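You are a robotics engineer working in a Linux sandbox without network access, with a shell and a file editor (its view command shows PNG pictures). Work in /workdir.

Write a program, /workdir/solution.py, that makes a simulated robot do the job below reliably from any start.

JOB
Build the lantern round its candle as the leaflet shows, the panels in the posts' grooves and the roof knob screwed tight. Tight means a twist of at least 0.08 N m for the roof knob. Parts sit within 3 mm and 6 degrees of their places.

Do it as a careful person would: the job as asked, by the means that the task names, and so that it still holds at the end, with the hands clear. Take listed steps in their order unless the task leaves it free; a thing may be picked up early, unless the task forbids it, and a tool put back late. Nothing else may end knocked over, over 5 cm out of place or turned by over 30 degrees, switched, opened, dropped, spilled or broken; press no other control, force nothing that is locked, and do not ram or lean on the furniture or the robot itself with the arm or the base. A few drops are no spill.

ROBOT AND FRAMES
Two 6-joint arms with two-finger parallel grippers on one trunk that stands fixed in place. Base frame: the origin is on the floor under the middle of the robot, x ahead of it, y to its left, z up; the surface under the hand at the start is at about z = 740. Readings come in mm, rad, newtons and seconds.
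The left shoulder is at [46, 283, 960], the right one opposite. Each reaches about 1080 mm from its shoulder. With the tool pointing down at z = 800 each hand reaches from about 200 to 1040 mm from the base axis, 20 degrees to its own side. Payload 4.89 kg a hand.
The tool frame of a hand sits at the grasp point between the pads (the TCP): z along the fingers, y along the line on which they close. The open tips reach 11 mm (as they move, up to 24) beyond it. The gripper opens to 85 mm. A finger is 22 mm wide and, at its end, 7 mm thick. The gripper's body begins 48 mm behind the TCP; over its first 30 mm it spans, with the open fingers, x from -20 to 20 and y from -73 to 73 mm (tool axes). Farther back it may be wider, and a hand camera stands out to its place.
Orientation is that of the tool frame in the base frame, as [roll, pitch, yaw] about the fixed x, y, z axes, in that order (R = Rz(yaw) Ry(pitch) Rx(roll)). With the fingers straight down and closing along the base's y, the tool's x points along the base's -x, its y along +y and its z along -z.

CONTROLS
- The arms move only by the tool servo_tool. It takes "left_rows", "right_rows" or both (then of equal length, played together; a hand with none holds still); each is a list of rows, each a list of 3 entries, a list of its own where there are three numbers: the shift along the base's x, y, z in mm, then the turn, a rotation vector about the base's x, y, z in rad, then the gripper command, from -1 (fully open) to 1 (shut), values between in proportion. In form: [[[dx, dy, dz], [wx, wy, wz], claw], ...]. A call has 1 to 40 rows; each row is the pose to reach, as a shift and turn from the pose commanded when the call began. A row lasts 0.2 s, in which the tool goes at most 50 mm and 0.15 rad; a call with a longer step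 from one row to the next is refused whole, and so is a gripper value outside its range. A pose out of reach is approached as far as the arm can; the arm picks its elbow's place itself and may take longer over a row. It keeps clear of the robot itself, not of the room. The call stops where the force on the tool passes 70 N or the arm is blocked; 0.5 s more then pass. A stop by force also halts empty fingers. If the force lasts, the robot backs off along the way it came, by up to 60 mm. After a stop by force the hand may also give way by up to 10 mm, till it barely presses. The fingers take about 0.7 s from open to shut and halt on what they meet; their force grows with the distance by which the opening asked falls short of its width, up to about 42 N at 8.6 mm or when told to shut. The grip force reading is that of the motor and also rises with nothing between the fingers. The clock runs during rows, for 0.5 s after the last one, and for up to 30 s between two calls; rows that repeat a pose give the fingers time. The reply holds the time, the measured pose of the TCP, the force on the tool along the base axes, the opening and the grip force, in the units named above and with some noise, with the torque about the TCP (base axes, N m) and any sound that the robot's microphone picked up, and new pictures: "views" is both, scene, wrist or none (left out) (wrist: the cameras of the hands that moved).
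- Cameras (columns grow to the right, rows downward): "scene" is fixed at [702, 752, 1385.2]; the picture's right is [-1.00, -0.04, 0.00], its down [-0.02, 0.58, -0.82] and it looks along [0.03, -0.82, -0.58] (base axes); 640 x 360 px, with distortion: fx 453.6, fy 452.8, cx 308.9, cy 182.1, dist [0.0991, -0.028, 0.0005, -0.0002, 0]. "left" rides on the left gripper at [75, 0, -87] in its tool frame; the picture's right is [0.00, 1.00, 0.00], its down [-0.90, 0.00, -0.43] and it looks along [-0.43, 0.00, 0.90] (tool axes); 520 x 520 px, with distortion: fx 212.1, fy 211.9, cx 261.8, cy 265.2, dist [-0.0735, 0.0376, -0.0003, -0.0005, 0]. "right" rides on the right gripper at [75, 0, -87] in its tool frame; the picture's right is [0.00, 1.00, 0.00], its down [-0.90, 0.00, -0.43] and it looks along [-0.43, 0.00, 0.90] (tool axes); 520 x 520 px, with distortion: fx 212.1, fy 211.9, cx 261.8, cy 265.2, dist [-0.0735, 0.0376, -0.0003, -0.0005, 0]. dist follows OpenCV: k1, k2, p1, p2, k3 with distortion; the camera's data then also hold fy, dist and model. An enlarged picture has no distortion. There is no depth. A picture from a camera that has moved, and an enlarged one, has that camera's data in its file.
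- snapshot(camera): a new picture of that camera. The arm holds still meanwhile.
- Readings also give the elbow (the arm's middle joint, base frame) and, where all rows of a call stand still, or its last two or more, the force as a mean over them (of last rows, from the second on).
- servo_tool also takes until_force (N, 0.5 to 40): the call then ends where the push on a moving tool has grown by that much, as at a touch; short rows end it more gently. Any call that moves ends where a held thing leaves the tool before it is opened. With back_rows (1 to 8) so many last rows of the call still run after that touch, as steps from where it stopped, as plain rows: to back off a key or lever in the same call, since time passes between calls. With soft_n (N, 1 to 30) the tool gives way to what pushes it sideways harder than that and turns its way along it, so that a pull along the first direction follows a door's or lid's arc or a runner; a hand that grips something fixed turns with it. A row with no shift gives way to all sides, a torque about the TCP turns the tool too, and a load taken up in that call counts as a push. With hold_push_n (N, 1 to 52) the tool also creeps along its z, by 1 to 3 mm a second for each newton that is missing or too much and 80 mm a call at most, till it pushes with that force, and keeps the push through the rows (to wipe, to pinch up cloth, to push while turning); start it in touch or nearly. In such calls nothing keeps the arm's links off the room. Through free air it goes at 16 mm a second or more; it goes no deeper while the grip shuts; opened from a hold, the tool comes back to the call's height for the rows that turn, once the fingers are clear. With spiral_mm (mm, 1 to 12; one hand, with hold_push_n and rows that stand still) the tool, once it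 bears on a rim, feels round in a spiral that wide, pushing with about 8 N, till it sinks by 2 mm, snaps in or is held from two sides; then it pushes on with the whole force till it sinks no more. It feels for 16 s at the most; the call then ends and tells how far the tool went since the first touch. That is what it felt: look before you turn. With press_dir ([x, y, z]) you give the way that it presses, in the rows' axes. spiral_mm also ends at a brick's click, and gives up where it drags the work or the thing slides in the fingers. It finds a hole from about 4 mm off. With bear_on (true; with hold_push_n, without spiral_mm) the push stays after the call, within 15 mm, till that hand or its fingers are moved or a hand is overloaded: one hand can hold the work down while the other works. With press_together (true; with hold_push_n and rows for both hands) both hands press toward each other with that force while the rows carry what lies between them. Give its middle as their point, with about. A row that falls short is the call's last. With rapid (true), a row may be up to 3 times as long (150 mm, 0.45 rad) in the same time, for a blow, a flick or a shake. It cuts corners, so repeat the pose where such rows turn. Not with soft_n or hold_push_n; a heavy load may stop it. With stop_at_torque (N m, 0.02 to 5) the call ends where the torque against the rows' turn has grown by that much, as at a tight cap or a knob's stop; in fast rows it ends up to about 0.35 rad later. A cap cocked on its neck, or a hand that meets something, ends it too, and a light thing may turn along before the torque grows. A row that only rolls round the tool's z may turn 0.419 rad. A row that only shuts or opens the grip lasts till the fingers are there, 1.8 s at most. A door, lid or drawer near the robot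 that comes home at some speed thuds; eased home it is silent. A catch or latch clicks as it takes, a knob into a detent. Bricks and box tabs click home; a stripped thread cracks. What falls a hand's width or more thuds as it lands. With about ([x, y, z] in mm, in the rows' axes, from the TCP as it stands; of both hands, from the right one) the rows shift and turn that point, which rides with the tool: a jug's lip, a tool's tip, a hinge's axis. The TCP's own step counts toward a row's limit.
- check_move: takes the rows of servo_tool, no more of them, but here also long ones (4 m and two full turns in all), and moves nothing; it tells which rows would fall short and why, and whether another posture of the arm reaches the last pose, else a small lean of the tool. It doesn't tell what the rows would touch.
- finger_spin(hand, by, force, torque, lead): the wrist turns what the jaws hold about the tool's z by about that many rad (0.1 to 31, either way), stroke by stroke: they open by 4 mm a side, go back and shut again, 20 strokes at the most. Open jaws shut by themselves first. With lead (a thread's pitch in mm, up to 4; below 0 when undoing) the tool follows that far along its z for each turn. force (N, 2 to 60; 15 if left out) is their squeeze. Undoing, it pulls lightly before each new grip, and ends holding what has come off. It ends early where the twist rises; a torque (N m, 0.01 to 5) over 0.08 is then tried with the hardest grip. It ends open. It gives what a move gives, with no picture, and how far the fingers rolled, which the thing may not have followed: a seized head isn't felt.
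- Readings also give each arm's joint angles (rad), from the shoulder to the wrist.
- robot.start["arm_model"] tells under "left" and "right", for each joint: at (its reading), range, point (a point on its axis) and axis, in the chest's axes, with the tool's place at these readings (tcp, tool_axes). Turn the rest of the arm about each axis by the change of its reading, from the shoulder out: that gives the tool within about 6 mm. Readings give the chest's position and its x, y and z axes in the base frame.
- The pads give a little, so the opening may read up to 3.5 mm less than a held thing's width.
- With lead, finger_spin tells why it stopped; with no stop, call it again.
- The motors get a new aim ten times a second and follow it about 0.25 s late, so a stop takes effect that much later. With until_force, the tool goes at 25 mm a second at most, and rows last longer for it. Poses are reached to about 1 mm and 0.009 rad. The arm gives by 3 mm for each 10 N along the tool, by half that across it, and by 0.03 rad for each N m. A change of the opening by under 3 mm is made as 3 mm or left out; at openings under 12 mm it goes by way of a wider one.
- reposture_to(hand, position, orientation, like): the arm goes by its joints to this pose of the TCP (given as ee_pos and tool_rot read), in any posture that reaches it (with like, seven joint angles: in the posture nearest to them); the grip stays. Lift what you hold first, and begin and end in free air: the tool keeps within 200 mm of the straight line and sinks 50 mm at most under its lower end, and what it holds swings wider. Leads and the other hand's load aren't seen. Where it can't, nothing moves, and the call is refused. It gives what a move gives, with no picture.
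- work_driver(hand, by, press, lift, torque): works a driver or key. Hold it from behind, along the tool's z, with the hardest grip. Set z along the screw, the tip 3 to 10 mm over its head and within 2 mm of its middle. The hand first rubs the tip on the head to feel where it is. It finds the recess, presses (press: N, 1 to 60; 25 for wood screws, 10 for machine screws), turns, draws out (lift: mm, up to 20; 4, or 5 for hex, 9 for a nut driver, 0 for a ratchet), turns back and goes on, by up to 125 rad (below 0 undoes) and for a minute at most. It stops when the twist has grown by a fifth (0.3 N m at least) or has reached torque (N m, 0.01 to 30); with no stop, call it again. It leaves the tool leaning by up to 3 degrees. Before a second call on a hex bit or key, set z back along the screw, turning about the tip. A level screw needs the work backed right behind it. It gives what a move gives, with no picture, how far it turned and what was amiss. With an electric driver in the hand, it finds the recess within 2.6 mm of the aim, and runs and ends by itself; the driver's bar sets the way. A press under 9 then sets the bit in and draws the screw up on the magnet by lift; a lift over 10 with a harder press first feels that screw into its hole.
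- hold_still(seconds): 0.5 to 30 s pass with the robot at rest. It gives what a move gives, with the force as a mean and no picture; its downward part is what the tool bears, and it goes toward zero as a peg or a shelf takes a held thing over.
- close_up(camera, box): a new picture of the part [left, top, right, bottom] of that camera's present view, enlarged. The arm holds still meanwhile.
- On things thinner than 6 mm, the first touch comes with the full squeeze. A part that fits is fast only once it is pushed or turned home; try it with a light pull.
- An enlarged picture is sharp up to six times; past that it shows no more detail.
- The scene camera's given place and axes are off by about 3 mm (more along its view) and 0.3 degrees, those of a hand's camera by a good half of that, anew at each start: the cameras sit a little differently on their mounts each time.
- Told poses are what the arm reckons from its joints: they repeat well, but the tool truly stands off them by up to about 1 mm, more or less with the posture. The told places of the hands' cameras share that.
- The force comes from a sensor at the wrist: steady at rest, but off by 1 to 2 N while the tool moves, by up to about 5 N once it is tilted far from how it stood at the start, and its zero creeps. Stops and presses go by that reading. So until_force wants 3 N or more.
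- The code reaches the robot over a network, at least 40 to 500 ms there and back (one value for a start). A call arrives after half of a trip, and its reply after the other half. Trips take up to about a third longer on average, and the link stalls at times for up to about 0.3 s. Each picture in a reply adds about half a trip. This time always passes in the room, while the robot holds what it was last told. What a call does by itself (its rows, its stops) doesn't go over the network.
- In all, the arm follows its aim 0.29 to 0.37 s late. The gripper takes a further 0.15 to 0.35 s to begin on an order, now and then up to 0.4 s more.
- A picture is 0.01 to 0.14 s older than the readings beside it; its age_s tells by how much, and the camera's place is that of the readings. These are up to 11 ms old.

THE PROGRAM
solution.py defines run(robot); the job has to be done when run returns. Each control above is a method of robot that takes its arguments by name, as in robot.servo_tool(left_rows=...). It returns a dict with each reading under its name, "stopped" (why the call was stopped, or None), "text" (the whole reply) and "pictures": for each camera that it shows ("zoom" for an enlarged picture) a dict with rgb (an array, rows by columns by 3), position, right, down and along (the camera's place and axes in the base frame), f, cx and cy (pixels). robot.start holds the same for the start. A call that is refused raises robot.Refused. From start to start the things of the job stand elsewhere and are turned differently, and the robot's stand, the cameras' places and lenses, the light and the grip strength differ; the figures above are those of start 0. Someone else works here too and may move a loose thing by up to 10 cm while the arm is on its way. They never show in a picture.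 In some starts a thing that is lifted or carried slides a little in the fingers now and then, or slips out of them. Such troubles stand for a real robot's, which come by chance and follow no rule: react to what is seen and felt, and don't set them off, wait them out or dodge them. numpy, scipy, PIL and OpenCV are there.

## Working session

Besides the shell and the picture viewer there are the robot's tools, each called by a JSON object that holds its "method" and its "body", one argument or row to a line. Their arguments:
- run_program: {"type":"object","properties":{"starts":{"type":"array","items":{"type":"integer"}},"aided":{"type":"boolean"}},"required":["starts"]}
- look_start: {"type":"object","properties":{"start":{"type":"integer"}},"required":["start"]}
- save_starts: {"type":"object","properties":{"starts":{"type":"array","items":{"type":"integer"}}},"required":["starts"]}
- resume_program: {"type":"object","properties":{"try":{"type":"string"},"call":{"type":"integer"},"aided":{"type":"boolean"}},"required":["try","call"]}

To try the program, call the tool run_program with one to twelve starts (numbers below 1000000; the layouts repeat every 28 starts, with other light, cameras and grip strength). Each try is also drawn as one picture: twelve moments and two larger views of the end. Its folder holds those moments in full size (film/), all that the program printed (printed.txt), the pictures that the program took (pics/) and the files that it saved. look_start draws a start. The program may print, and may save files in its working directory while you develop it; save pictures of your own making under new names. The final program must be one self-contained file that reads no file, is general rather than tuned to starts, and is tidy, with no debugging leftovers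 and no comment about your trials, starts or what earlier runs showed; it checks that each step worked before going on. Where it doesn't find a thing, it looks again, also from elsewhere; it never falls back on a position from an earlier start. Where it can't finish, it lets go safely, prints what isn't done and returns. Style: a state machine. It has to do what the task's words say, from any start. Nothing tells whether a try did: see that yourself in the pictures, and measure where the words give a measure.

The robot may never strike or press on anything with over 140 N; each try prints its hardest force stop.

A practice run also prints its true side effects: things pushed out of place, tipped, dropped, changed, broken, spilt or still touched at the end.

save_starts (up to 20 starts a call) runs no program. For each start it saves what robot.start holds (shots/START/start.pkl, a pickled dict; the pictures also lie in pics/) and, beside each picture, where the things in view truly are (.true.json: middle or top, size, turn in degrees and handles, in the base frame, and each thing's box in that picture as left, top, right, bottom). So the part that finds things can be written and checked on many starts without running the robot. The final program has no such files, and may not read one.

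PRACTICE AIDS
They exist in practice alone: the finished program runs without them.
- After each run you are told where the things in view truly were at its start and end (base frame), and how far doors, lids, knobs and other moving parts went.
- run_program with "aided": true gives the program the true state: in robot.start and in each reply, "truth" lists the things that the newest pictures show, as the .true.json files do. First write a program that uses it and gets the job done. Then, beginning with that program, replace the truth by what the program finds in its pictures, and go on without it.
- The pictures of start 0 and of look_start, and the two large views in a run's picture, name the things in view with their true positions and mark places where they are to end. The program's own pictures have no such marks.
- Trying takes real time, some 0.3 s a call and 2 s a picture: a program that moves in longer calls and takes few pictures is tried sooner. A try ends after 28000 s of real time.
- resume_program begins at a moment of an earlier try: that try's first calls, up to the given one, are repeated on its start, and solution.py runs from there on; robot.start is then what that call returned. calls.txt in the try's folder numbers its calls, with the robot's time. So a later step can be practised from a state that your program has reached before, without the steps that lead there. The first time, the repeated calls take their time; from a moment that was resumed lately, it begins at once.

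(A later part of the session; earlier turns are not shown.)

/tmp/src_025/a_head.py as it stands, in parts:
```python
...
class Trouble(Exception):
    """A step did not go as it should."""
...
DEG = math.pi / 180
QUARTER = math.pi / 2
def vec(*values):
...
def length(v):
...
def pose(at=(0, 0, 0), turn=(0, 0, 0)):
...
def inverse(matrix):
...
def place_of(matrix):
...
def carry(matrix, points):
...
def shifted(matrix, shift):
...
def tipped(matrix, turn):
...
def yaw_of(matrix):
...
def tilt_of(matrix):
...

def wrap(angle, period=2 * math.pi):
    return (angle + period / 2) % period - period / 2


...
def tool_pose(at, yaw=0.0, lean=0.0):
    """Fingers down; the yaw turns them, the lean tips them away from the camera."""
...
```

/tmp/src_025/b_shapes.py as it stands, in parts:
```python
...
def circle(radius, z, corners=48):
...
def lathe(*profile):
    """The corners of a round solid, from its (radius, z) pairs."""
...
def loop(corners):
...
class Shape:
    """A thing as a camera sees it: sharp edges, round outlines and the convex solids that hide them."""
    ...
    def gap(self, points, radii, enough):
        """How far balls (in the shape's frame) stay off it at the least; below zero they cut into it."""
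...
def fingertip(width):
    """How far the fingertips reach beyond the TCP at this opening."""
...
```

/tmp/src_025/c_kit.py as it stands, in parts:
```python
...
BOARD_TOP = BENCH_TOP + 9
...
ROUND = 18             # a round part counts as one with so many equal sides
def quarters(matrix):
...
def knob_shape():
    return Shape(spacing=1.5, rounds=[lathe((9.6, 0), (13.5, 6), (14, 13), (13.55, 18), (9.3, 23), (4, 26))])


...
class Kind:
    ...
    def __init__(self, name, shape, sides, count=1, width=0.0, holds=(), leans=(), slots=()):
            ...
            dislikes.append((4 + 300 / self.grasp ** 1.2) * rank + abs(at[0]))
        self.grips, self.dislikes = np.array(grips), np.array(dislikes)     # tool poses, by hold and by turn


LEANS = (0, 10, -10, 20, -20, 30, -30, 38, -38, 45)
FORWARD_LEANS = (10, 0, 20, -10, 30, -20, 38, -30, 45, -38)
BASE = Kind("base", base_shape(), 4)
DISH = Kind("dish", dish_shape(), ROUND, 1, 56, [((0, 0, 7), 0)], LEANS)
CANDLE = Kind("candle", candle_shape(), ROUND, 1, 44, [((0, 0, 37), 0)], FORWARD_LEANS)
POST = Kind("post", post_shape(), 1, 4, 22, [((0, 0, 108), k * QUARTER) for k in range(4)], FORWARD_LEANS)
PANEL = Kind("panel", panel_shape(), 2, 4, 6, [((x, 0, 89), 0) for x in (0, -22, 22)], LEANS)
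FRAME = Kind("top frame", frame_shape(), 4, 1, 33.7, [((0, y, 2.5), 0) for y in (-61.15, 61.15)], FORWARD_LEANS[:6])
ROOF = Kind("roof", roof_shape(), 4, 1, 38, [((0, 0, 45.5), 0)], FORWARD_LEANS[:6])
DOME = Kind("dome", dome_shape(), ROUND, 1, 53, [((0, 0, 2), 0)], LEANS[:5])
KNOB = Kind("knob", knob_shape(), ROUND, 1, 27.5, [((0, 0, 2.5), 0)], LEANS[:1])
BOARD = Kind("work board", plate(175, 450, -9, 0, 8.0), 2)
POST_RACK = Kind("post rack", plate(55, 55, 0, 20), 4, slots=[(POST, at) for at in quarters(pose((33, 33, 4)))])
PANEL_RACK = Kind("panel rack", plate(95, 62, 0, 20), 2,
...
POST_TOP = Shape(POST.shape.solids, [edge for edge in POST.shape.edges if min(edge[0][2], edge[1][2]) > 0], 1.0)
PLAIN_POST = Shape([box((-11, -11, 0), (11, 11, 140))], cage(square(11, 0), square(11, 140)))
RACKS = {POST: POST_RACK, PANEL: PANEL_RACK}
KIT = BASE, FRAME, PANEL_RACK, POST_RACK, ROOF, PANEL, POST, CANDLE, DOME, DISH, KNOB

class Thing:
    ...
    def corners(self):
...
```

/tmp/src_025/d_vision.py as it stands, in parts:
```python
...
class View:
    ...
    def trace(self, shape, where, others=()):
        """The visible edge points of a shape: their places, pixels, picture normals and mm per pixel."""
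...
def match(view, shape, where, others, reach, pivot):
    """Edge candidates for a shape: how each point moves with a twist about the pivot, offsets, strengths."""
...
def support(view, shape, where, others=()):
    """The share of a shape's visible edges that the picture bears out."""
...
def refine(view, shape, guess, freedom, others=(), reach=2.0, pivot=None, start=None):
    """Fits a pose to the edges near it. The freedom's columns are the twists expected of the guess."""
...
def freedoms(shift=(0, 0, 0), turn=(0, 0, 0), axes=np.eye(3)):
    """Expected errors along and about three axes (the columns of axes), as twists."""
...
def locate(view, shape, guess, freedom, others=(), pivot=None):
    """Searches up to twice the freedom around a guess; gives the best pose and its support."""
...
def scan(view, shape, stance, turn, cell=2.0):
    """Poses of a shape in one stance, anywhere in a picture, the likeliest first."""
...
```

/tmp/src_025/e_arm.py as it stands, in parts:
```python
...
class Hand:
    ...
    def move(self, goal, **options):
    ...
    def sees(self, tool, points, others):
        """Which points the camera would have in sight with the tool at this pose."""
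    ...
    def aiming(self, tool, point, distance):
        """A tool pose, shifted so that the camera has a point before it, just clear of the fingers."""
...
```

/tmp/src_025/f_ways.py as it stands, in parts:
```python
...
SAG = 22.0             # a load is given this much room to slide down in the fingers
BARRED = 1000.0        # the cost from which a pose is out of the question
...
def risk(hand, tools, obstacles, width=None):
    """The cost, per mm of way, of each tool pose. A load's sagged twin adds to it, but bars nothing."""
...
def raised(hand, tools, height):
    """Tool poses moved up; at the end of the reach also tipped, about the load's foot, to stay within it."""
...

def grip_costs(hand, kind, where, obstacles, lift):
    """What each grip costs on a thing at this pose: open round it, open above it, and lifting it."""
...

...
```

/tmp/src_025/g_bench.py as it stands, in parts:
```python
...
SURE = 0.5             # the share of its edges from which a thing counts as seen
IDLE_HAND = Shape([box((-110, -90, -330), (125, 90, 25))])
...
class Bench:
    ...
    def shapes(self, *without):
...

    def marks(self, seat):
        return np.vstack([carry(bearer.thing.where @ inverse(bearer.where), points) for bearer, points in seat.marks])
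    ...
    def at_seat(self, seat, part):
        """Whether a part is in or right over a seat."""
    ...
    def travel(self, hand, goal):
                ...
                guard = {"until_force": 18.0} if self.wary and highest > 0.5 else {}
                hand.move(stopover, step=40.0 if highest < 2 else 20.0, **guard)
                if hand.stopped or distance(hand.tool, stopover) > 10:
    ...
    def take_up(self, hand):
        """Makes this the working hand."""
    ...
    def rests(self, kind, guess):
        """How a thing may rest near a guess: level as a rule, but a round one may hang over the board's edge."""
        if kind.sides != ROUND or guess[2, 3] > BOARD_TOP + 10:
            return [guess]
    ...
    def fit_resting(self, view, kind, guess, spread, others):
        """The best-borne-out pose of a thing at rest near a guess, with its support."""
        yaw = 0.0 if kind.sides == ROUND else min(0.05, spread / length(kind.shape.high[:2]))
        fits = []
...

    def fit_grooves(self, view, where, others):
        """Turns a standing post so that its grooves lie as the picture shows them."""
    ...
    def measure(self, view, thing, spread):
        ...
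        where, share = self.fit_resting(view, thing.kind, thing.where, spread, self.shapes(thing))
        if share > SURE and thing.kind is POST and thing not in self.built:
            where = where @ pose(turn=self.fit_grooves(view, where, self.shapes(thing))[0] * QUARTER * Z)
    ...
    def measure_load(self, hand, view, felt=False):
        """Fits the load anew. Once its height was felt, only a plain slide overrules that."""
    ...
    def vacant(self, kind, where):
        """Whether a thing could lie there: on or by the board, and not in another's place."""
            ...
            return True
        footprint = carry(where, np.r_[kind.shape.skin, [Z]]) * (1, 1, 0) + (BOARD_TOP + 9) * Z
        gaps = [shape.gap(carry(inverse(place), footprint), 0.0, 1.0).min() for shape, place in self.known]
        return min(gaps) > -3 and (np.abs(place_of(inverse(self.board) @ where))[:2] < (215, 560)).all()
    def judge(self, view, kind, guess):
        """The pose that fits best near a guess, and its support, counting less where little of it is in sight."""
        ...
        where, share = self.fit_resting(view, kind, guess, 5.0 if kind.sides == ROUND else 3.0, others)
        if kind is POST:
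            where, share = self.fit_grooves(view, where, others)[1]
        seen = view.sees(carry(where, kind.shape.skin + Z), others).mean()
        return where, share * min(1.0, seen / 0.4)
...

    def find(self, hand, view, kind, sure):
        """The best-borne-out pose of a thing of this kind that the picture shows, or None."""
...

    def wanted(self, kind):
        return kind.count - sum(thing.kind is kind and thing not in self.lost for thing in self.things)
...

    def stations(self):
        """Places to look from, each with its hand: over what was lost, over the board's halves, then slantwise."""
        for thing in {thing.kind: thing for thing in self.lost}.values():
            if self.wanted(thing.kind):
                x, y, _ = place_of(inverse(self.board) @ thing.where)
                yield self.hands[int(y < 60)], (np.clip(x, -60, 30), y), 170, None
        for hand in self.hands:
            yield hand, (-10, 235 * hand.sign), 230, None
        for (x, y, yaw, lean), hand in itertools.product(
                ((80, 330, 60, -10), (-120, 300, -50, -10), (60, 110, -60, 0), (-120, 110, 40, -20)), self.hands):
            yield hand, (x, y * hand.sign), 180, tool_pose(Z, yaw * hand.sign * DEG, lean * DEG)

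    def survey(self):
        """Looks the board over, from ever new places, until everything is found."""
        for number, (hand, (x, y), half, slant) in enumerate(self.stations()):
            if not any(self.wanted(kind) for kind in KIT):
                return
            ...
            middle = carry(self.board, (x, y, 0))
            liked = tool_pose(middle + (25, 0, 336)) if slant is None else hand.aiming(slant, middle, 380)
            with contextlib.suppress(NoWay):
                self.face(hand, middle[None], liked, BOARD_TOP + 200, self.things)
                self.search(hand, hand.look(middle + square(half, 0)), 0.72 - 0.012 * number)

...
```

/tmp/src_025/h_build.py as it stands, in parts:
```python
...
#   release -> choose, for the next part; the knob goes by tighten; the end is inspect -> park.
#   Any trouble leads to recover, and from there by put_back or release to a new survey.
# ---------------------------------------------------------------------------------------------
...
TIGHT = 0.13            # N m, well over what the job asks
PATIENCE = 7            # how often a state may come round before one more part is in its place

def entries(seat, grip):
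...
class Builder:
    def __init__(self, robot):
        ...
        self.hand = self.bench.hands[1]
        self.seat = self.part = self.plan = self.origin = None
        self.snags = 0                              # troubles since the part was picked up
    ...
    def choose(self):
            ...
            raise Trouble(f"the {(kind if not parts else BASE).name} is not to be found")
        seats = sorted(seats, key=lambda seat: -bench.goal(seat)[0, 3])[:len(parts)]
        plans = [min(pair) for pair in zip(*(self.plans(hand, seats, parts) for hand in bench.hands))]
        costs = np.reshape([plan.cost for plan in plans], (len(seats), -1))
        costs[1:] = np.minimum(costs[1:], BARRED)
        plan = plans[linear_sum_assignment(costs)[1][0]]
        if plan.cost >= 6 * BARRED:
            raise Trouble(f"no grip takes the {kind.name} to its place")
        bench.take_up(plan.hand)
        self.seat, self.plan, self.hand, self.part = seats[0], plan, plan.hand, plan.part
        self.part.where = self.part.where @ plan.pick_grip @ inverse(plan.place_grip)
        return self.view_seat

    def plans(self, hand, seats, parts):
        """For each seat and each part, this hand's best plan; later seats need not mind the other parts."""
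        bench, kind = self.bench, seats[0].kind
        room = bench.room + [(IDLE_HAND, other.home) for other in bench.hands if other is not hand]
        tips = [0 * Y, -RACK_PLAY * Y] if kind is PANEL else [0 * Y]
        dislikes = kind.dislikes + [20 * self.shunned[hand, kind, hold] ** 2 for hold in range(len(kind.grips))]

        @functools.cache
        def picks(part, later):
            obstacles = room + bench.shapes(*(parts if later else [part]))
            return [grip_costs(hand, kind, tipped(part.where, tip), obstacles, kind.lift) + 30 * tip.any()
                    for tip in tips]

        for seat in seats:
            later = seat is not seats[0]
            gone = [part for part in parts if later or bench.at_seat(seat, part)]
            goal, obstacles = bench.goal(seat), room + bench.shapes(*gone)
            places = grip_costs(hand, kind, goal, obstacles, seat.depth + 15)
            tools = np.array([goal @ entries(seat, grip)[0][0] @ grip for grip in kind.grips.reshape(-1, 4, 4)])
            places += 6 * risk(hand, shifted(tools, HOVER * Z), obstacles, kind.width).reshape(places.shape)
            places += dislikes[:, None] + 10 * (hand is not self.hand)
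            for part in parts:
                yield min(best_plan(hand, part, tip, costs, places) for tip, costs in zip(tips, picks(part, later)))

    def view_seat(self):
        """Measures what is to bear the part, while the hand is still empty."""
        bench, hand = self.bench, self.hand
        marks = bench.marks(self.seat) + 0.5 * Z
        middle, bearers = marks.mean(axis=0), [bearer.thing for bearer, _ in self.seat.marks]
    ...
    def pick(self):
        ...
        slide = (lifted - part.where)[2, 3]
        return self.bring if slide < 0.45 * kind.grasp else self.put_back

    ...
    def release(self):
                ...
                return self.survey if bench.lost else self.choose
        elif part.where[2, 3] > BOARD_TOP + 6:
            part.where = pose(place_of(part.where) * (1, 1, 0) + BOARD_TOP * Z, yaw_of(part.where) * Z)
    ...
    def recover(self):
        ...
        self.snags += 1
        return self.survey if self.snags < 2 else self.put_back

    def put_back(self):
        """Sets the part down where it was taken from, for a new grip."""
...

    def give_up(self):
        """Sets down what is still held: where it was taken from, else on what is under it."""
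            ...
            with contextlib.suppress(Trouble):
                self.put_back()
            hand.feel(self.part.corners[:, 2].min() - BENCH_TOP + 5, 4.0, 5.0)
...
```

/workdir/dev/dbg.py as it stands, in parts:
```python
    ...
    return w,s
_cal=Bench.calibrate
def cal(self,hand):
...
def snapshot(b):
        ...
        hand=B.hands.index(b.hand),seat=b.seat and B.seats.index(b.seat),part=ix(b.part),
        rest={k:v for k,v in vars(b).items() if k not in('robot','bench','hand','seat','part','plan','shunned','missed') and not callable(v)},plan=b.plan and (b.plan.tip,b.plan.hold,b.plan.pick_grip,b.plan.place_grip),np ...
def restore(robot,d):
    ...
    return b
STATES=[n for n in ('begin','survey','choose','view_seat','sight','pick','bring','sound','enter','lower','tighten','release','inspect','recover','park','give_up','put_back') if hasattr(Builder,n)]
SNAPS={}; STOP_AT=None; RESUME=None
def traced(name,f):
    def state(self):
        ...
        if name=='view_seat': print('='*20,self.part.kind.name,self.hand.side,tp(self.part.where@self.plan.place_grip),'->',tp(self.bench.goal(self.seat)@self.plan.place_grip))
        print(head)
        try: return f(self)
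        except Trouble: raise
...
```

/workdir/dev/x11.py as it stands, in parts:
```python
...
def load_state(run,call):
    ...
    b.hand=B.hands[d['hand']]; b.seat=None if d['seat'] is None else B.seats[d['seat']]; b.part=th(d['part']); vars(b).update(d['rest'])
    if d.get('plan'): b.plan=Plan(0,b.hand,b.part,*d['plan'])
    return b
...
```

```bash
cd /workdir/dev; cat > x13.py <<'E'
from x11 import *
for run,call,ns in ('026_start111',181,(51,53,63,69,89,101)),('026_start109',185,range(53,120)):
    b=load_state(run,call); B=b.bench
    last=load_state(run,113 if '111' in run else 115).part.where
    posts=[t for t in B.things if t.kind is POST]; stray=min(posts,key=lambda t:length(place_of(t.where-last)))
    print(run,fmt(last),[fmt(t.where) for t in posts])
    others=B.shapes(stray); k=0
    for n in ns:
        v=loadv(f'/workdir/runs/{run}/v{n:03d}.pkl')
        if v.f>700 or v.sees(carry(last,POST.shape.skin)).mean()<.5: continue
        k+=1
        if k>6: break
        t=time.time()
        fits=[locate(v,PLAIN_POST,shifted(last,(x,y,0)),freedoms((15,15,0),(0,0,.4)),others) for x,y in itertools.product(range(-120,121,60),repeat=2)]
        fits.sort(key=lambda f:-f[1])
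        print(n,place_of(v.camera).round(),f'{time.time()-t:.0f}s',[(place_of(w)[:2].round().tolist(),round(wrap(yaw_of(w),QUARTER)/DEG),round(float(s),2),int(len(v.trace(PLAIN_POST,w,others)[0])),'v' if B.vacant(POST,w) else '') for w,s in fits[:4]])
E
python3 x13.py
```

```text
026_start111 [865.81  30.02 749.  ] yaw -146.14 tilt [0. 0.] ['[851.93 161.32 753.  ] yaw -90.10 tilt [0. 0.]', '[851.7   95.27 753.  ] yaw 179.73 tilt [0. 0.]', '[917.81 161.28 753.  ] yaw -0.14 tilt [0. 0.]', '[ 818.72 -182.43  749.  ] yaw 90.05 tilt [0. 0.]']
51 [ 725.  -66. 1174.] 5s [([761.0, 147.0], 44, 1.0, 11, ''), ([860.0, 113.0], -22, 0.83, 102, ''), ([876.0, 123.0], -9, 0.74, 90, ''), ([905.0, 66.0], 11, 0.72, 130, '')]
53 [ 739.  130. 1155.] 5s [([734.0, 168.0], 2, 0.77, 43, ''), ([855.0, 92.0], -43, 0.76, 149, ''), ([854.0, 161.0], 0, 0.74, 87, ''), ([876.0, 54.0], -33, 0.73, 171, 'v')]
63 [ 737.   31. 1155.] 6s [([876.0, 52.0], 14, 0.75, 171, 'v'), ([860.0, 103.0], -38, 0.75, 149, ''), ([900.0, 54.0], -8, 0.66, 170, 'v'), ([900.0, 58.0], 13, 0.65, 171, 'v')]
69 [ 725.  172. 1175.] 5s [([755.0, -91.0], -40, 0.94, 28, ''), ([853.0, 94.0], 0, 0.88, 149, ''), ([883.0, 50.0], -41, 0.87, 171, 'v'), ([898.0, 38.0], -41, 0.75, 171, 'v')]
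89 [ 779.  158. 1108.] 4s [([853.0, 95.0], -1, 0.9, 149, ''), ([883.0, 48.0], 40, 0.77, 148, 'v'), ([762.0, -92.0], -6, 0.64, 15, ''), ([855.0, 163.0], 6, 0.62, 21, '')]
101 [ 737.   95. 1094.] 5s [([883.0, 50.0], -31, 0.9, 170, 'v'), ([739.0, 76.0], -2, 0.88, 34, ''), ([898.0, 45.0], -33, 0.73, 170, 'v'), ([860.0, 93.0], 23, 0.72, 149, '')]
026_start109 [844.36 -91.57 749.  ] yaw 146.04 tilt [0. 0.] ['[850.92  63.52 753.  ] yaw -90.10 tilt [0. 0.]', '[844.36 -91.57 749.  ] yaw 146.04 tilt [0. 0.]', '[916.66  63.31 753.  ] yaw 0.05 tilt [0. 0.]', '[917.63  -1.68 753.  ] yaw -89.70 tilt [0. 0.]']
53 [ 725. -164. 1174.] 5s [([847.0, -52.0], -16, 0.91, 170, 'v'), ([970.0, -175.0], -1, 0.74, 37, 'v'), ([837.0, -65.0], 37, 0.74, 163, 'v'), ([756.0, -166.0], -27, 0.68, 48, '')]
59 [ 736.   -2. 1152.] 5s [([913.0, -3.0], 1, 0.87, 98, ''), ([732.0, -23.0], 0, 0.84, 35, ''), ([914.0, -3.0], 0, 0.8, 98, ''), ([851.0, -32.0], -19, 0.73, 164, '')]
65 [ 723.   73. 1172.] 5s [([846.0, -53.0], -18, 0.92, 170, 'v'), ([921.0, -4.0], 5, 0.9, 48, ''), ([926.0, -11.0], -27, 0.86, 105, ''), ([743.0, -182.0], 8, 0.83, 47, '')]
82 [ 778.   61. 1068.] 5s [([846.0, -53.0], -17, 0.92, 169, 'v'), ([779.0, -151.0], -27, 0.7, 49, ''), ([853.0, -61.0], 16, 0.65, 170, 'v'), ([753.0, -156.0], -43, 0.62, 34, '')]
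103 [ 851.  -86. 1070.] 3s [([844.0, -95.0], 0, 0.91, 20, ''), ([848.0, -53.0], -15, 0.88, 124, 'v'), ([915.0, -1.0], -32, 0.84, 96, ''), ([915.0, -1.0], -32, 0.83, 96, '')]
111 [ 676.  -92. 1152.] 6s [([916.0, 1.0], 23, 0.8, 94, ''), ([850.0, -49.0], 10, 0.8, 171, 'v'), ([915.0, 0.0], 22, 0.75, 96, ''), ([703.0, -74.0], 3, 0.73, 69, 'v')]
```

```bash
cd /workdir/dev; cat > x14.py <<'E'
from lib import *
import re
kinds={k.name:k for k in KIT+(BOARD,)}
rows=[]
for run in sorted(glob.glob('/workdir/runs/026_start11[02-8]'))+['/workdir/runs/026_start109']:
    st=None; seen=set()
    for l in open(run+'/log.txt'):
        if l.startswith('['): st=l.split()[-1]
        m=re.match(r'    v(\d+) top (\S+) n3 .* at \[(.*?)\]',l)
        if m and m[1] not in seen:
            seen.add(m[1]); f=run+f'/v{m[1]}.pkl'; d=pickle.load(open(f,'rb')); v=loadv(f)
            if v.f<600: continue
            at=vec(*map(float,m[3].split())); T=[(kinds[n],w) for n,w in d[6]]
            P=[w for k,w in T if k is POST]
            if not P: continue
            w=min(P,key=lambda w:length(place_of(w)-at))
            if length(place_of(w)-at)>3: continue
            others=[(k.shape,x) for k,x in T if x is not w]
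            top=[];whole=[]
            for turn in quarters(pose()):
                x,s=locate(v,POST_TOP,w@turn,freedoms((1,1,0),(0,0,.03)),others); top.append(s); whole.append(support(v,POST.shape,x,others))
            top=vec(*top);whole=vec(*whole); both=(top+whole)/2
            rows.append((st,top[0],top[0]-top[1:].max(),whole[0],whole[0]-whole[1:].max(),both[0],both[0]-both[1:].max()))
for st in 'survey','sight','pick':
    a=np.array([r[1:] for r in rows if r[0]==st]); print(st,len(a)); print(np.percentile(a,[0,5,25,50],axis=0))
E
python3 x14.py
```

```text
survey 42
[[ 0.02 -0.    0.08 -0.12  0.05 -0.01]
 [ 0.88  0.03  0.56 -0.05  0.75  0.02]
 [ 0.93  0.12  0.67  0.01  0.84  0.07]
 [ 0.97  0.16  0.85  0.05  0.9   0.09]]
sight 39
[[ 0.76  0.06  0.57 -0.06  0.78  0.04]
 [ 0.83  0.09  0.65 -0.01  0.81  0.07]
 [ 0.96  0.14  0.84  0.05  0.88  0.1 ]
 [ 0.97  0.16  0.9   0.07  0.93  0.12]]
pick 36
[[ 0.81  0.04  0.72 -0.04  0.84  0.06]
 [ 0.82  0.09  0.84  0.01  0.84  0.06]
 [ 0.92  0.12  0.91  0.04  0.92  0.08]
 [ 0.97  0.14  0.95  0.06  0.95  0.1 ]]
```

```bash
cd /workdir; python3 - <<'E'
import sys; sys.path.insert(0,'dev')
from ed import *
sub('src/a_head.py','''def wrap(angle''','''def fallen(matrix):
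    return tilt_of(matrix) > 45 * DEG


def wrap(angle''')
sub('src/c_kit.py','''    return Shape(spacing=1.5, rounds=[lathe((9.6, 0), (13.5, 6), (14, 13), (13.55, 18), (9.3, 23), (4, 26))])
''','''    edges = loop(circle(9.05, 0, 24)) + loop(circle(4.4, 0, 16))
    return Shape([], edges, 1.5, [lathe((9.6, 0), (13.5, 6), (14, 13), (13.55, 18), (9.3, 23), (4, 26))])
''')
sub('src/c_kit.py','''        self.grips, self.dislikes = np.array(grips), np.array(dislikes)     # tool poses, by hold and by turn

''','''        self.grips, self.dislikes = np.array(grips), np.array(dislikes)     # tool poses, by hold and by turn

    def resting(self, at, tilt, heading, roll=0.0):
        """Its pose when it rests with its middle over a point, tilted towards a heading and rolled about its axis."""
        where = pose(turn=heading * Z) @ pose(turn=tilt * Y) @ pose(turn=roll * Z) @ pose(-self.shape.middle)
        return shifted(where, at - carry(where, self.shape.corners)[:, 2].min() * Z)

    def waist_grips(self, height):
        """Grips by which it can be turned over, from all round its axis and all along it."""
        angles = (0, 20, 38, 45, 52, 70, 90, 110, 128, 135, 142)
        turns = self.turns if self.sides == ROUND else np.array(quarters(pose()))
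        inset = pose((self.width / 2 - 8.5 - fingertip(self.width)) * Z)
        return np.array([turns @ tool_pose(height * Z, 0, angle * DEG) @ inset
                         for angle in angles + tuple(-angle for angle in angles[1:])])

''')
sub('src/c_kit.py','''KIT = BASE''','''TILTS = {KNOB: (0, 86, 124, 152, 180), POST: (90, 82, 74)}     # in degrees: how a part that fell over may rest
WAIST_GRIPS = {KNOB: KNOB.waist_grips(13), POST: POST.waist_grips(120)}
KIT = BASE''')
cut('src/f_ways.py','def grip_costs',None,'''def grip_costs(hand, kind, grips, where, obstacles, lift):
    """What each grip costs on a thing at this pose: open round it, open above it, and lifting it."""
    tools = (where @ grips).reshape(-1, 4, 4)
    costs = risk(hand, tools, obstacles, kind.opening) + risk(hand, raised(hand, tools, lift), obstacles, kind.width)
    for share in 0.4, 1.0:
        costs += risk(hand, raised(hand, tools, share * kind.rise), obstacles + [(kind.shape, where)], kind.opening)
    return 6 * costs.reshape(grips.shape[:2])


@dataclasses.dataclass(order=True)
class Plan:
    """How a part is carried to its seat, or to a depot on the board where it is gripped anew.

    Its two grips are alike but for a turn that leaves the part the same.
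    """

    cost: float
    hand: Hand = dataclasses.field(compare=False)
    part: Thing = dataclasses.field(compare=False)
    hold: int = dataclasses.field(compare=False)
    pick_grip: np.ndarray = dataclasses.field(compare=False)
    place_grip: np.ndarray = dataclasses.field(compare=False)
    tip: float = dataclasses.field(compare=False, default=0.0)
    depot: np.ndarray = dataclasses.field(compare=False, default=None)


def best_plan(hand, part, grips, pick_costs, place_costs, **more):
    totals = pick_costs.min(axis=1) + place_costs.min(axis=1)
    hold = np.argmin(totals)
    pick_grip, place_grip = (grips[hold, np.argmin(costs[hold])] for costs in (pick_costs, place_costs))
    return Plan(totals[hold], hand, part, hold, pick_grip, place_grip, **more)
''')
E
grep -n "tip" src/h_build.py
```

```text
16:RACK_PLAY = 2.2 * DEG   # how far a panel may be tipped in its rack, to bring it within reach
100:        tips = [0 * Y, -RACK_PLAY * Y] if kind is PANEL else [0 * Y]
106:            return [grip_costs(hand, kind, tipped(part.where, tip), obstacles, kind.lift) + 30 * tip.any()
107:                    for tip in tips]
118:                yield min(best_plan(hand, part, tip, costs, places) for tip, costs in zip(tips, picks(part, later)))
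162:        bench.travel(hand, raised(hand, tipped(part.where, plan.tip) @ plan.place_grip, kind.rise))
168:        self.origin, self.snags = tipped(part.where, plan.tip), 0
```

```bash
cd /workdir; python3 - <<'E'
import sys; sys.path.insert(0,'dev')
from ed import *
G='src/g_bench.py'; H='src/h_build.py'
sub('src/c_kit.py','''    def resting(self, at, tilt, heading, roll=0.0):
        """Its pose when it rests with its middle over a point, tilted towards a heading and rolled about its axis."""
        where = pose(turn=heading * Z) @ pose(turn=tilt * Y) @ pose(turn=roll * Z) @ pose(-self.shape.middle)
''','''    def resting(self, at, tilt, heading):
        """Its pose when it rests with its middle over a point, tilted towards a heading."""
        where = pose(turn=heading * Z) @ pose(turn=tilt * Y) @ pose(-self.shape.middle)
''')
sub(G,'''    def marks(self, seat):''','''    def surroundings(self, hand):
        """What stays in this hand's way, wherever the parts are."""
        return self.room + [(IDLE_HAND, other.home) for other in self.hands if other is not hand]

    def clearings(self, part):
        """The spots on the board that are farthest from the other things."""
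        spots = carry(self.board, list(itertools.product((-110, -30, 50), range(-380, 381, 76), [0])))
        others = self.shapes(part, *[thing for thing in self.things if thing.kind is BOARD])
        gaps = np.min([shape.gap(carry(inverse(where), spots), 0.0, 0.0) for shape, where in others], axis=0)
        return spots[np.argsort(-gaps)[:6]]

    def marks(self, seat):''')
sub(G,'''                hand.move(stopover, step=40.0 if highest < 2 else 20.0, **guard)''','''                hand.move(stopover, step=20.0 if hand.load or highest >= 2 else 40.0, **guard)''')
sub(G,'''        if kind.sides != ROUND or guess[2, 3] > BOARD_TOP + 10:''','''        if kind.sides != ROUND or guess[2, 3] > BOARD_TOP + 10 or fallen(guess):''')
cut(G,'''        yaw = 0.0 if kind.sides == ROUND else min(0.05''','''    def fit_grooves''','''        loose = guess[2, 3] < BOARD_TOP + 3
        yaw = 0.0 if kind.sides == ROUND else min(0.2 if loose else 0.05, spread / length(kind.shape.high[:2]))
        fits = []
        for rest in self.rests(kind, guess):
            sway = 0.025 * (tilt_of(rest) > 3 * DEG)
            freedom = freedoms((spread, spread, 25 * sway if self.base else 2.0), (sway, sway, yaw))
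            fits.append(locate(view, kind.shape, rest, freedom, others))
        where, share = max(fits, key=lambda found: found[1] - 0.15 * tilt_of(found[0]))
        return self.fit_stance(view, kind, where, others) if fallen(where) or loose and kind is KNOB else (where, share)

    def fit_stance(self, view, kind, guess, others):
        """Tries the ways in which a part may lie after a fall; the one that explains the most edges wins."""
        shape, headings = (PLAIN_POST, 2) if kind is POST else (kind.shape, 12)
        at = np.r_[carry(guess, shape.middle)[:2], min(carry(guess, shape.corners)[:, 2].min(), BOARD_TOP)]
        rests = [kind.resting(at, tilt * DEG, math.atan2(guess[1, 2], guess[0, 2]) + k * 2 * math.pi / headings)
                 for tilt in TILTS[kind] for k in range(headings if 0 < tilt < 180 else 1)]
        fits = []
        for rest in [guess] + rests:
            where = refine(view, shape, rest, freedoms((2, 2, 0), (0, 0, 0.2)), others, 2.5)
            share, handicap = support(view, shape, where, others), 0.0 if rest is guess else 0.05
            fits.append(((share - SURE - handicap) * len(view.trace(shape, where, others)[0]), where, share))
        return max(fits, key=lambda found: found[0])[1:]

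''')
sub(G,'''        if share > SURE and thing.kind is POST and thing not in self.built:''','''        if share > SURE and thing.kind is POST and thing not in self.built and not fallen(where):''')
cut(G,'''        footprint = carry(where, np.r_[kind.shape.skin''','''        gaps = [shape.gap(carry(inverse(place)''','''        foot = np.r_[kind.shape.skin[kind.shape.skin[:, 2] < 50], [Z]]
        footprint = carry(where, foot) * (1, 1, 0) + (BOARD_TOP + 9) * Z
''')
sub(G,'''        if kind is POST:
            where, share = self.fit_grooves(view, where, others)[1]
''','''        if kind is POST and not fallen(where):
            where, share = self.fit_grooves(view, where, others)[1]
            share = (share + support(view, kind.shape, where, others)) / 2
''')
cut(G,'''    def find(self, hand, view, kind, sure):''','''    def wanted''','''    def guesses(self, view, kind):
        """Lists of poses at which a picture may show a thing, the likeliest first in each.

        Things are told by their tops; a dropped post also by its sides, standing or lying.
        """
        yield scan(view, kind.shape, pose(BOARD_TOP * Z), {ROUND: 0.0, 2: math.pi}.get(kind.sides, QUARTER))
        dropped = [thing for thing in self.lost if thing.kind is kind and thing.corners[:, 2].min() < BOARD_TOP + 3]
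        if kind is POST and dropped:
            last, freedom = place_of(dropped[0].where)[:2], freedoms((10, 10, 0), (0, 0, 0.4))
            fits = [locate(view, PLAIN_POST, pose((*last + shift, BOARD_TOP)), freedom, self.known)
                    for shift in itertools.product(range(-100, 101, 40), repeat=2)]
            yield [where for where, _ in sorted(fits, key=lambda found: -found[1])
                   if len(view.trace(PLAIN_POST, where, self.known)[0]) > 90]
            yield [where for where in scan(view, PLAIN_POST, POST.resting(BOARD_TOP * Z, QUARTER, 0), 2 * math.pi)
                   if (carry(where, POST.shape.middle)[:2] - last) @ where[:2, 2] > 0]

    def find(self, hand, view, kind, sure):
        """The best-borne-out pose of a thing of this kind that the picture shows, or None."""
        best = None, sure
        for guesses in self.guesses(view, kind):
            vacant = itertools.islice((guess for guess in guesses if self.vacant(kind, guess)), 5)
            for guess, share in sorted((self.judge(view, kind, guess) for guess in vacant), key=lambda f: -f[1])[:3]:
                if share > sure - 0.15:
                    best = max(best, self.confirm(hand, kind, guess), key=lambda f: f[1])
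                if best[1] > 0.78:
                    return best[0]
        return best[0]

''')
cut(G,'''    def stations(self):''','''    def survey''','''    def stations(self):
        """Places to look from: over what was lost, over the board's halves, then slantwise.

        Each is a hand, a point on the board, how far round it to look, and the hand's yaw and lean.
        """
        for (yaw, lean), kind in itertools.product(((0, None), (70, -20)), KIT):
            for thing in [thing for thing in self.lost if thing.kind is kind][-1:]:
                x, y, _ = place_of(inverse(self.board) @ thing.where)
                yield self.hands[int(y < 60)], (np.clip(x, -60, 100 if lean else 30), y), 170, yaw, lean
        for hand in self.hands:
            yield hand, (-10, 235 * hand.sign), 230, 0, None
        for (x, y, yaw, lean), hand in itertools.product(
                ((80, 330, 60, -10), (-120, 300, -50, -10), (60, 110, -60, 0), (-120, 110, 40, -20)), self.hands):
            yield hand, (x, y * hand.sign), 180, yaw, lean

''')
sub(G,'''for number, (hand, (x, y), half, slant) in enumerate''','''for number, (hand, (x, y), half, yaw, lean) in enumerate''')
sub(G,'''            liked = tool_pose(middle + (25, 0, 336)) if slant is None else hand.aiming(slant, middle, 380)
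''','''            liked = tool_pose(middle + (25, 0, 336))
            if lean is not None:
                liked = hand.aiming(tool_pose(Z, yaw * hand.sign * DEG, lean * DEG), middle, 380)
''')
cut(H,'''        seats = sorted(seats, key=lambda seat: -bench.goal(seat)[0, 3])''','''    def view_seat''','''        seats = sorted(seats, key=lambda seat: -bench.goal(seat)[0, 3])[:len(parts)]
        awkward = next(filter(self.awkward, parts), None)
        plan = min(min(self.regrips(hand, awkward)) for hand in bench.hands) if awkward else self.assign(seats, parts)
        if plan.cost >= 6 * BARRED:
            raise Trouble(f"no grip takes the {kind.name} to its place")
        bench.take_up(plan.hand)
        self.seat, self.plan, self.hand, self.part = seats[0], plan, plan.hand, plan.part
        self.part.where = self.part.where @ plan.pick_grip @ inverse(plan.place_grip)
        return self.sight if awkward else self.view_seat

    def assign(self, seats, parts):
        """The plan for the first seat that leaves good ones for the others; a part out of its rack goes first."""
        plans = [min(pair) for pair in zip(*(self.plans(hand, seats, parts) for hand in self.bench.hands))]
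        costs = np.reshape([plan.cost for plan in plans], (len(seats), -1))
        costs[0] -= [BARRED * (part.where[2, 3] < BOARD_TOP + 3) for part in parts]
        costs[1:] = np.minimum(costs[1:], BARRED)
        return plans[linear_sum_assignment(costs)[1][0]]

    def aversions(self, hand, kind, grips):
        return vec(*[[20 * self.shunned[hand, kind, hold] ** 2] for hold in range(len(grips))])

    def plans(self, hand, seats, parts):
        """For each seat and each part, this hand's best plan; later seats need not mind the other parts."""
        bench, kind = self.bench, seats[0].kind
        room, tips = bench.surroundings(hand), (0.0, -RACK_PLAY) if kind is PANEL else (0.0,)

        @functools.cache
        def picks(part, tip, later):
            obstacles = room + bench.shapes(*(parts if later else [part]))
            return grip_costs(hand, kind, kind.grips, tipped(part.where, tip * Y), obstacles, kind.lift) + 30 * bool(tip)

        for seat in seats:
            later = seat is not seats[0]
            gone = [part for part in parts if later or bench.at_seat(seat, part)]
            goal, obstacles = bench.goal(seat), room + bench.shapes(*gone)
            places = grip_costs(hand, kind, kind.grips, goal, obstacles, seat.depth + 15)
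            tools = np.array([goal @ entries(seat, grip)[0][0] @ grip for grip in kind.grips.reshape(-1, 4, 4)])
            places += 6 * risk(hand, shifted(tools, HOVER * Z), obstacles, kind.width).reshape(places.shape)
            places += kind.dislikes[:, None] + self.aversions(hand, kind, kind.grips) + 10 * (hand is not self.hand)
            for part in parts:
                yield min(best_plan(hand, part, kind.grips, picks(part, tip, later), places, tip=tip) for tip in tips)

    def awkward(self, part):
        """Whether a part needs a regrip: it has fallen over, or it is the knob and has no room above it."""
        bench = self.bench
        if fallen(part.where) or part.kind is not KNOB or part.where[2, 3] > BOARD_TOP + 3:
            return fallen(part.where)
        tools = [shifted(part.where @ KNOB.grips[0], rise * Z) for rise in (35, 60)]
        return all(sum(risk(hand, above, bench.surroundings(hand) + bench.shapes(part), KNOB.opening)
                       for above in tools).min() > 9 for hand in bench.hands)

    def regrips(self, hand, part):
        """This hand's plans to set a part down in a clearing: upright, or else so that it can be stood up next."""
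        bench, kind, grips = self.bench, part.kind, WAIST_GRIPS[part.kind]
        obstacles = bench.surroundings(hand) + bench.shapes(part)
        picks = grip_costs(hand, kind, grips, part.where, obstacles, 25) + self.aversions(hand, kind, grips)
        for spot, heading in itertools.product(bench.clearings(part), range(0, 360, 60)):
            depots = [kind.resting(spot, tilt, heading * DEG) for tilt in (0, QUARTER)]
            standing, lying = (grip_costs(hand, kind, grips, depot, obstacles, 25) for depot in depots)
            lying += 300 + (standing.min(axis=1) + lying.min(axis=1)).min()
            for depot, places in zip(depots, (standing, lying)):
                yield best_plan(hand, part, grips, picks, places, depot=depot)

''')
sub(H,'''tipped(part.where, plan.tip) @ plan.place_grip''','''tipped(part.where, plan.tip * Y) @ plan.place_grip''')
sub(H,'''        self.origin, self.snags = tipped(part.where, plan.tip), 0
        tool = self.origin @ plan.place_grip
''','''        origin = tipped(part.where, plan.tip * Y)
        self.depot, self.snags = origin if plan.depot is None else plan.depot, 0
        tool = origin @ plan.place_grip
''')
sub(H,'''        return self.bring if slide < 0.45 * kind.grasp else self.put_back''','''        return self.bring if slide < 0.45 * kind.grasp and plan.depot is None else self.set_down''')
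sub(H,'''self.survey if self.snags < 2 else self.put_back''','''self.survey if self.snags < 2 and self.plan.depot is None else self.set_down''')
cut(H,'''    def put_back(self):''','''    def give_up''','''    def set_down(self):
        """Sets the part down for a new grip: at the plan's depot, else where it was taken from."""
        hand, tool = self.hand, self.depot @ inverse(self.hand.grip)
        error = place_of(self.part.where - self.depot)
        if length(error[:2]) > 8 or self.plan.depot is not None:
            self.bench.travel(hand, raised(hand, tool, self.part.kind.lift + SAG))
            self.bench.measure_load(hand, hand.look(self.part.corners, 10))
            tool = self.depot @ inverse(hand.grip)
        hand.move(shifted(tool, -5 * Z), step=3.0, until_force=6.0 if self.plan.depot is None else 4.0)
        return self.release

''')
sub(H,'''                self.put_back()''','''                self.set_down()''')
sub(H,'''from there by put_back or release''','''from there by set_down or release''')
sub(H,'''self.plan = self.origin = None''','''self.plan = self.depot = None''')
sub(H,'''        elif part.where[2, 3] > BOARD_TOP + 6:''','''        elif part.corners[:, 2].min() > BOARD_TOP + 6:''')
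sub(H,'''PATIENCE = 7  ''','''PATIENCE = 12 ''')
sub(H,'''#   Any trouble''','''#   A part that has fallen over or stands too cramped goes choose -> sight -> pick -> set_down -> release.
#   Any trouble''')
D='dev/dbg.py'
sub(D,"'give_up','put_back')","'give_up','set_down')")
sub(D,"(b.plan.tip,b.plan.hold,b.plan.pick_grip,b.plan.place_grip)","(b.plan.hold,b.plan.pick_grip,b.plan.place_grip,b.plan.tip,b.plan.depot)")
sub(D,"    if d.get('plan'): b.plan=Plan(0,b.hand,b.part,*d['plan'])","    if d.get('plan'): b.plan=Plan(0,b.hand,b.part,*(d['plan'] if len(d['plan'])==5 else d['plan'][1:]))")
sub('dev/x11.py',"b.plan=Plan(0,b.hand,b.part,*d['plan'])","b.plan=Plan(0,b.hand,b.part,*(d['plan'] if len(d['plan'])==5 else d['plan'][1:]))")
sub(D,"        print(head)\n","        if name=='sight' and self.plan.depot is not None: print('='*20,self.part.kind.name,'REGRIP',self.hand.side,round(self.plan.cost),tp(self.part.where@self.plan.place_grip),'->',tp(self.plan.depot@self.plan.place_grip),'tilt',round(tilt_of(self.part.where)/DEG),round(tilt_of(self.plan.depot)/DEG))\n        print(head)\n")
sub(D,"_cal=Bench.calibrate","""_fs=Bench.fit_stance
def fs(self,view,kind,guess,others):
    w,s=_fs(self,view,kind,guess,others); print(f'    v{view.n:03d} stance {s:.2f} tilt {tilt_of(w)/DEG:.0f} heading {math.atan2(w[1,2],w[0,2])/DEG:.0f} middle {carry(w,kind.shape.middle)}'); return w,s
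Bench.fit_stance=fs
_cal=Bench.calibrate""")
E
dev/build.sh dbg.py; cat > dev/x15.py <<'E'
from x11 import *
b=load_state('026_start119',503); B=b.bench; knob=[t for t in B.things if t.kind is KNOB][0]
truth={177:(878,-491,180),179:(763,-450,86),180:(763,-450,86),182:(762,-452,0),183:(762,-452,0),185:(758,-439,86),186:(758,-439,86),188:(754,-460,86),189:(754,-460,86),191:(761,-447,124),192:(761,-447,124),194:(759,-449,152),195:(759,-449,152),197:(758,-450,180),198:(758,-450,180),200:(760,-449,152)}
for n,(x,y,t) in truth.items():
    v=loadv(f'/workdir/runs/027_start119/v{n}.pkl',44); t0=time.time(); out=[]
    for g in pose((x+1,y-1,749)),KNOB.resting(vec(x-1,y+1,749),86*DEG,2.0),KNOB.resting(vec(x-1,y+1,749),math.pi,2.0):
        w,s=B.fit_resting(v,KNOB,g,4.0,B.shapes(knob)); out.append(f'{s:.2f} tilt {tilt_of(w)/DEG:3.0f} h {math.atan2(w[1,2],w[0,2])/DEG:4.0f} {(carry(w,13*Z)-(x,y,762)).round(1)}')
    print(n,t,' | '.join(out),f'{(time.time()-t0)/3:.1f}s')
for run,ns,c in ('026_start119',(174,176,178,180),(878,-492)),('026_start109',(225,228,230,232),(717.5,-298)):
  for n in ns:
    v=loadv(f'/workdir/runs/{run}/v{n}.pkl'); w,s=B.fit_resting(v,KNOB,pose((*c,749)),4.0,B.shapes(knob)); print(run,n,f'{s:.2f} tilt {tilt_of(w)/DEG:3.0f}',round(v.f))
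E
cd dev; python3 x15.py
```

```text
177 180 0.84 tilt 180 h    6 [-0.9 -1.1  0. ] | 0.87 tilt 180 h  111 [ 1.1 -1.  -1.1] | 0.97 tilt 179 h -179 [-1.6 -1.1  0.2] 1.4s
179 86 0.87 tilt  86 h -122 [-0.4 -0.4  1. ] | 0.87 tilt  86 h -122 [-0.4 -0.4  1. ] | 0.87 tilt  86 h -122 [-0.4 -0.4  1. ] 1.4s
180 86 1.00 tilt  86 h -122 [-0.3 -0.9  1. ] | 0.85 tilt 124 h -126 [-1.2 -2.1  0.7] | 0.85 tilt 124 h -125 [-1.1 -2.1  0.7] 1.4s
182 0 1.00 tilt   0 h    0 [ 0.3 -0.1  0. ] | 1.00 tilt   0 h    0 [ 0.2 -0.3 -1. ] | 1.00 tilt   0 h    0 [ 0.2 -0.2 -0.8] 1.6s
183 0 0.87 tilt   0 h    0 [0.4 0.2 0. ] | 0.84 tilt  86 h -125 [-1.4 -2.5  0.8] | 0.72 tilt 124 h -121 [-1.  -2.1 -0.3] 2.2s
185 86 0.87 tilt  86 h   70 [ 0.1 -0.3  1. ] | 0.87 tilt  86 h   70 [ 0.1 -0.3  1. ] | 0.87 tilt  86 h   70 [ 0.1 -0.3  1. ] 2.0s
186 86 0.82 tilt  86 h   71 [-0.3 -0.9  1. ] | 0.81 tilt  86 h   71 [-0.3 -0.9  1. ] | 0.81 tilt  86 h   71 [-0.3 -0.9  1. ] 1.7s
188 86 0.93 tilt  86 h   67 [-0.7 -0.2  1. ] | 0.89 tilt  86 h   66 [-0.7 -0.2  0.9] | 0.89 tilt  86 h   66 [-0.7 -0.2  1. ] 1.5s
189 86 0.84 tilt  86 h   66 [-0.8 -0.7  1. ] | 0.77 tilt  86 h -114 [-1.7 -2.7  1. ] | 0.80 tilt  86 h   65 [-0.6 -0.5  0.9] 2.3s
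191 124 0.95 tilt  86 h -117 [-1.4 -2.5  1. ] | 0.95 tilt  86 h -118 [-1.4 -2.5  1. ] | 0.96 tilt  86 h -111 [-1.4 -2.5  1. ] 1.7s
192 124 0.94 tilt 124 h   65 [-0.9 -1.1  1. ] | 0.94 tilt 124 h   65 [-0.9 -1.1  1. ] | 0.94 tilt 124 h   65 [-0.5 -0.4 -0. ] 2.2s
194 152 0.84 tilt 152 h   65 [-0.  -0.9  0.4] | 0.84 tilt 152 h   65 [-0.  -0.9  0.4] | 0.84 tilt 152 h   65 [-0.  -0.8  0.2] 1.4s
195 152 0.87 tilt 152 h   65 [ 0.2 -1.   0.4] | 0.87 tilt 152 h   65 [ 0.3 -0.9  0.1] | 0.88 tilt 152 h   65 [ 0.5 -0.4 -0.6] 1.6s
197 180 0.93 tilt 180 h    1 [-0.5 -0.2  0. ] | 0.93 tilt 180 h  113 [-0.5 -0.2  0. ] | 0.93 tilt 180 h   93 [-0.5 -0.3  0.4] 2.2s
198 180 0.92 tilt 180 h   -2 [-0.6 -0.1  0. ] | 0.93 tilt 180 h  112 [-0.6 -0.1  0. ] | 0.93 tilt 180 h -115 [-0.6 -0.2  0. ] 2.0s
200 152 0.86 tilt 152 h -118 [-0.  -1.1  0.4] | 0.86 tilt 152 h -118 [-0.  -1.1  0.4] | 0.86 tilt 152 h -118 [-0.  -1.1  0.4] 1.8s
026_start119 174 0.88 tilt  86 473
026_start119 176 0.90 tilt 180 1247
026_start119 178 1.00 tilt 180 1254
026_start119 180 0.92 tilt 180 1257
026_start109 225 0.91 tilt  86 475
026_start109 228 0.94 tilt 180 1199
026_start109 230 0.96 tilt 180 1251
026_start109 232 0.88 tilt 180 1258
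```

```bash
cd /workdir; ls; ls dev; wc -l src/*.py; ls runs | tail -30
```

```text
__pycache__
dev
old
pics
runs
shots
solution.py
src
start0
tools_layouts.py
_res.py
a.pkl
an6.py
build.sh
cal.py
carries.pkl
dbg.py
dims.py
ed.py
ev2.py
ev3.py
ev3s.py
ev4.py
ev5.py
ev_seat.py
kin.py
knobfit.py
lib.py
lint.py
m2.py
meas.py
mkset.py
mont.py
r11.pkl
rep.py
res.py
sim.py
st1.py
st2.py
st3.py
st4.py
stop_survey.py
t1.py
t10.py
t11.py
t11s.py
t12.py
t13.py
t2.py
t3.py
t4.py
t5.py
t6.py
t7.py
t8.py
t9.py
x1.py
x10.py
x11.py
x12.py
x13.py
x14.py
x15.py
x2.py
x3.py
x4.py
x5.py
x6.py
x7.py
x8.py
x9.py
x_knob.py
x_lib.py
  120 src/a_head.py
  134 src/b_shapes.py
  183 src/c_kit.py
  219 src/d_vision.py
  140 src/e_arm.py
  126 src/f_ways.py
  415 src/g_bench.py
  399 src/h_build.py
 1736 total
023_start92
023_start93
023_start94
023_start95
024_start100
024_start101
024_start102
024_start103
024_start104
024_start105
024_start106
024_start107
024_start96
024_start97
024_start98
024_start99
025_start108
026_start109
026_start110
026_start111
026_start112
026_start113
026_start114
026_start115
026_start116
026_start117
026_start118
026_start119
026_start120
027_start119
```

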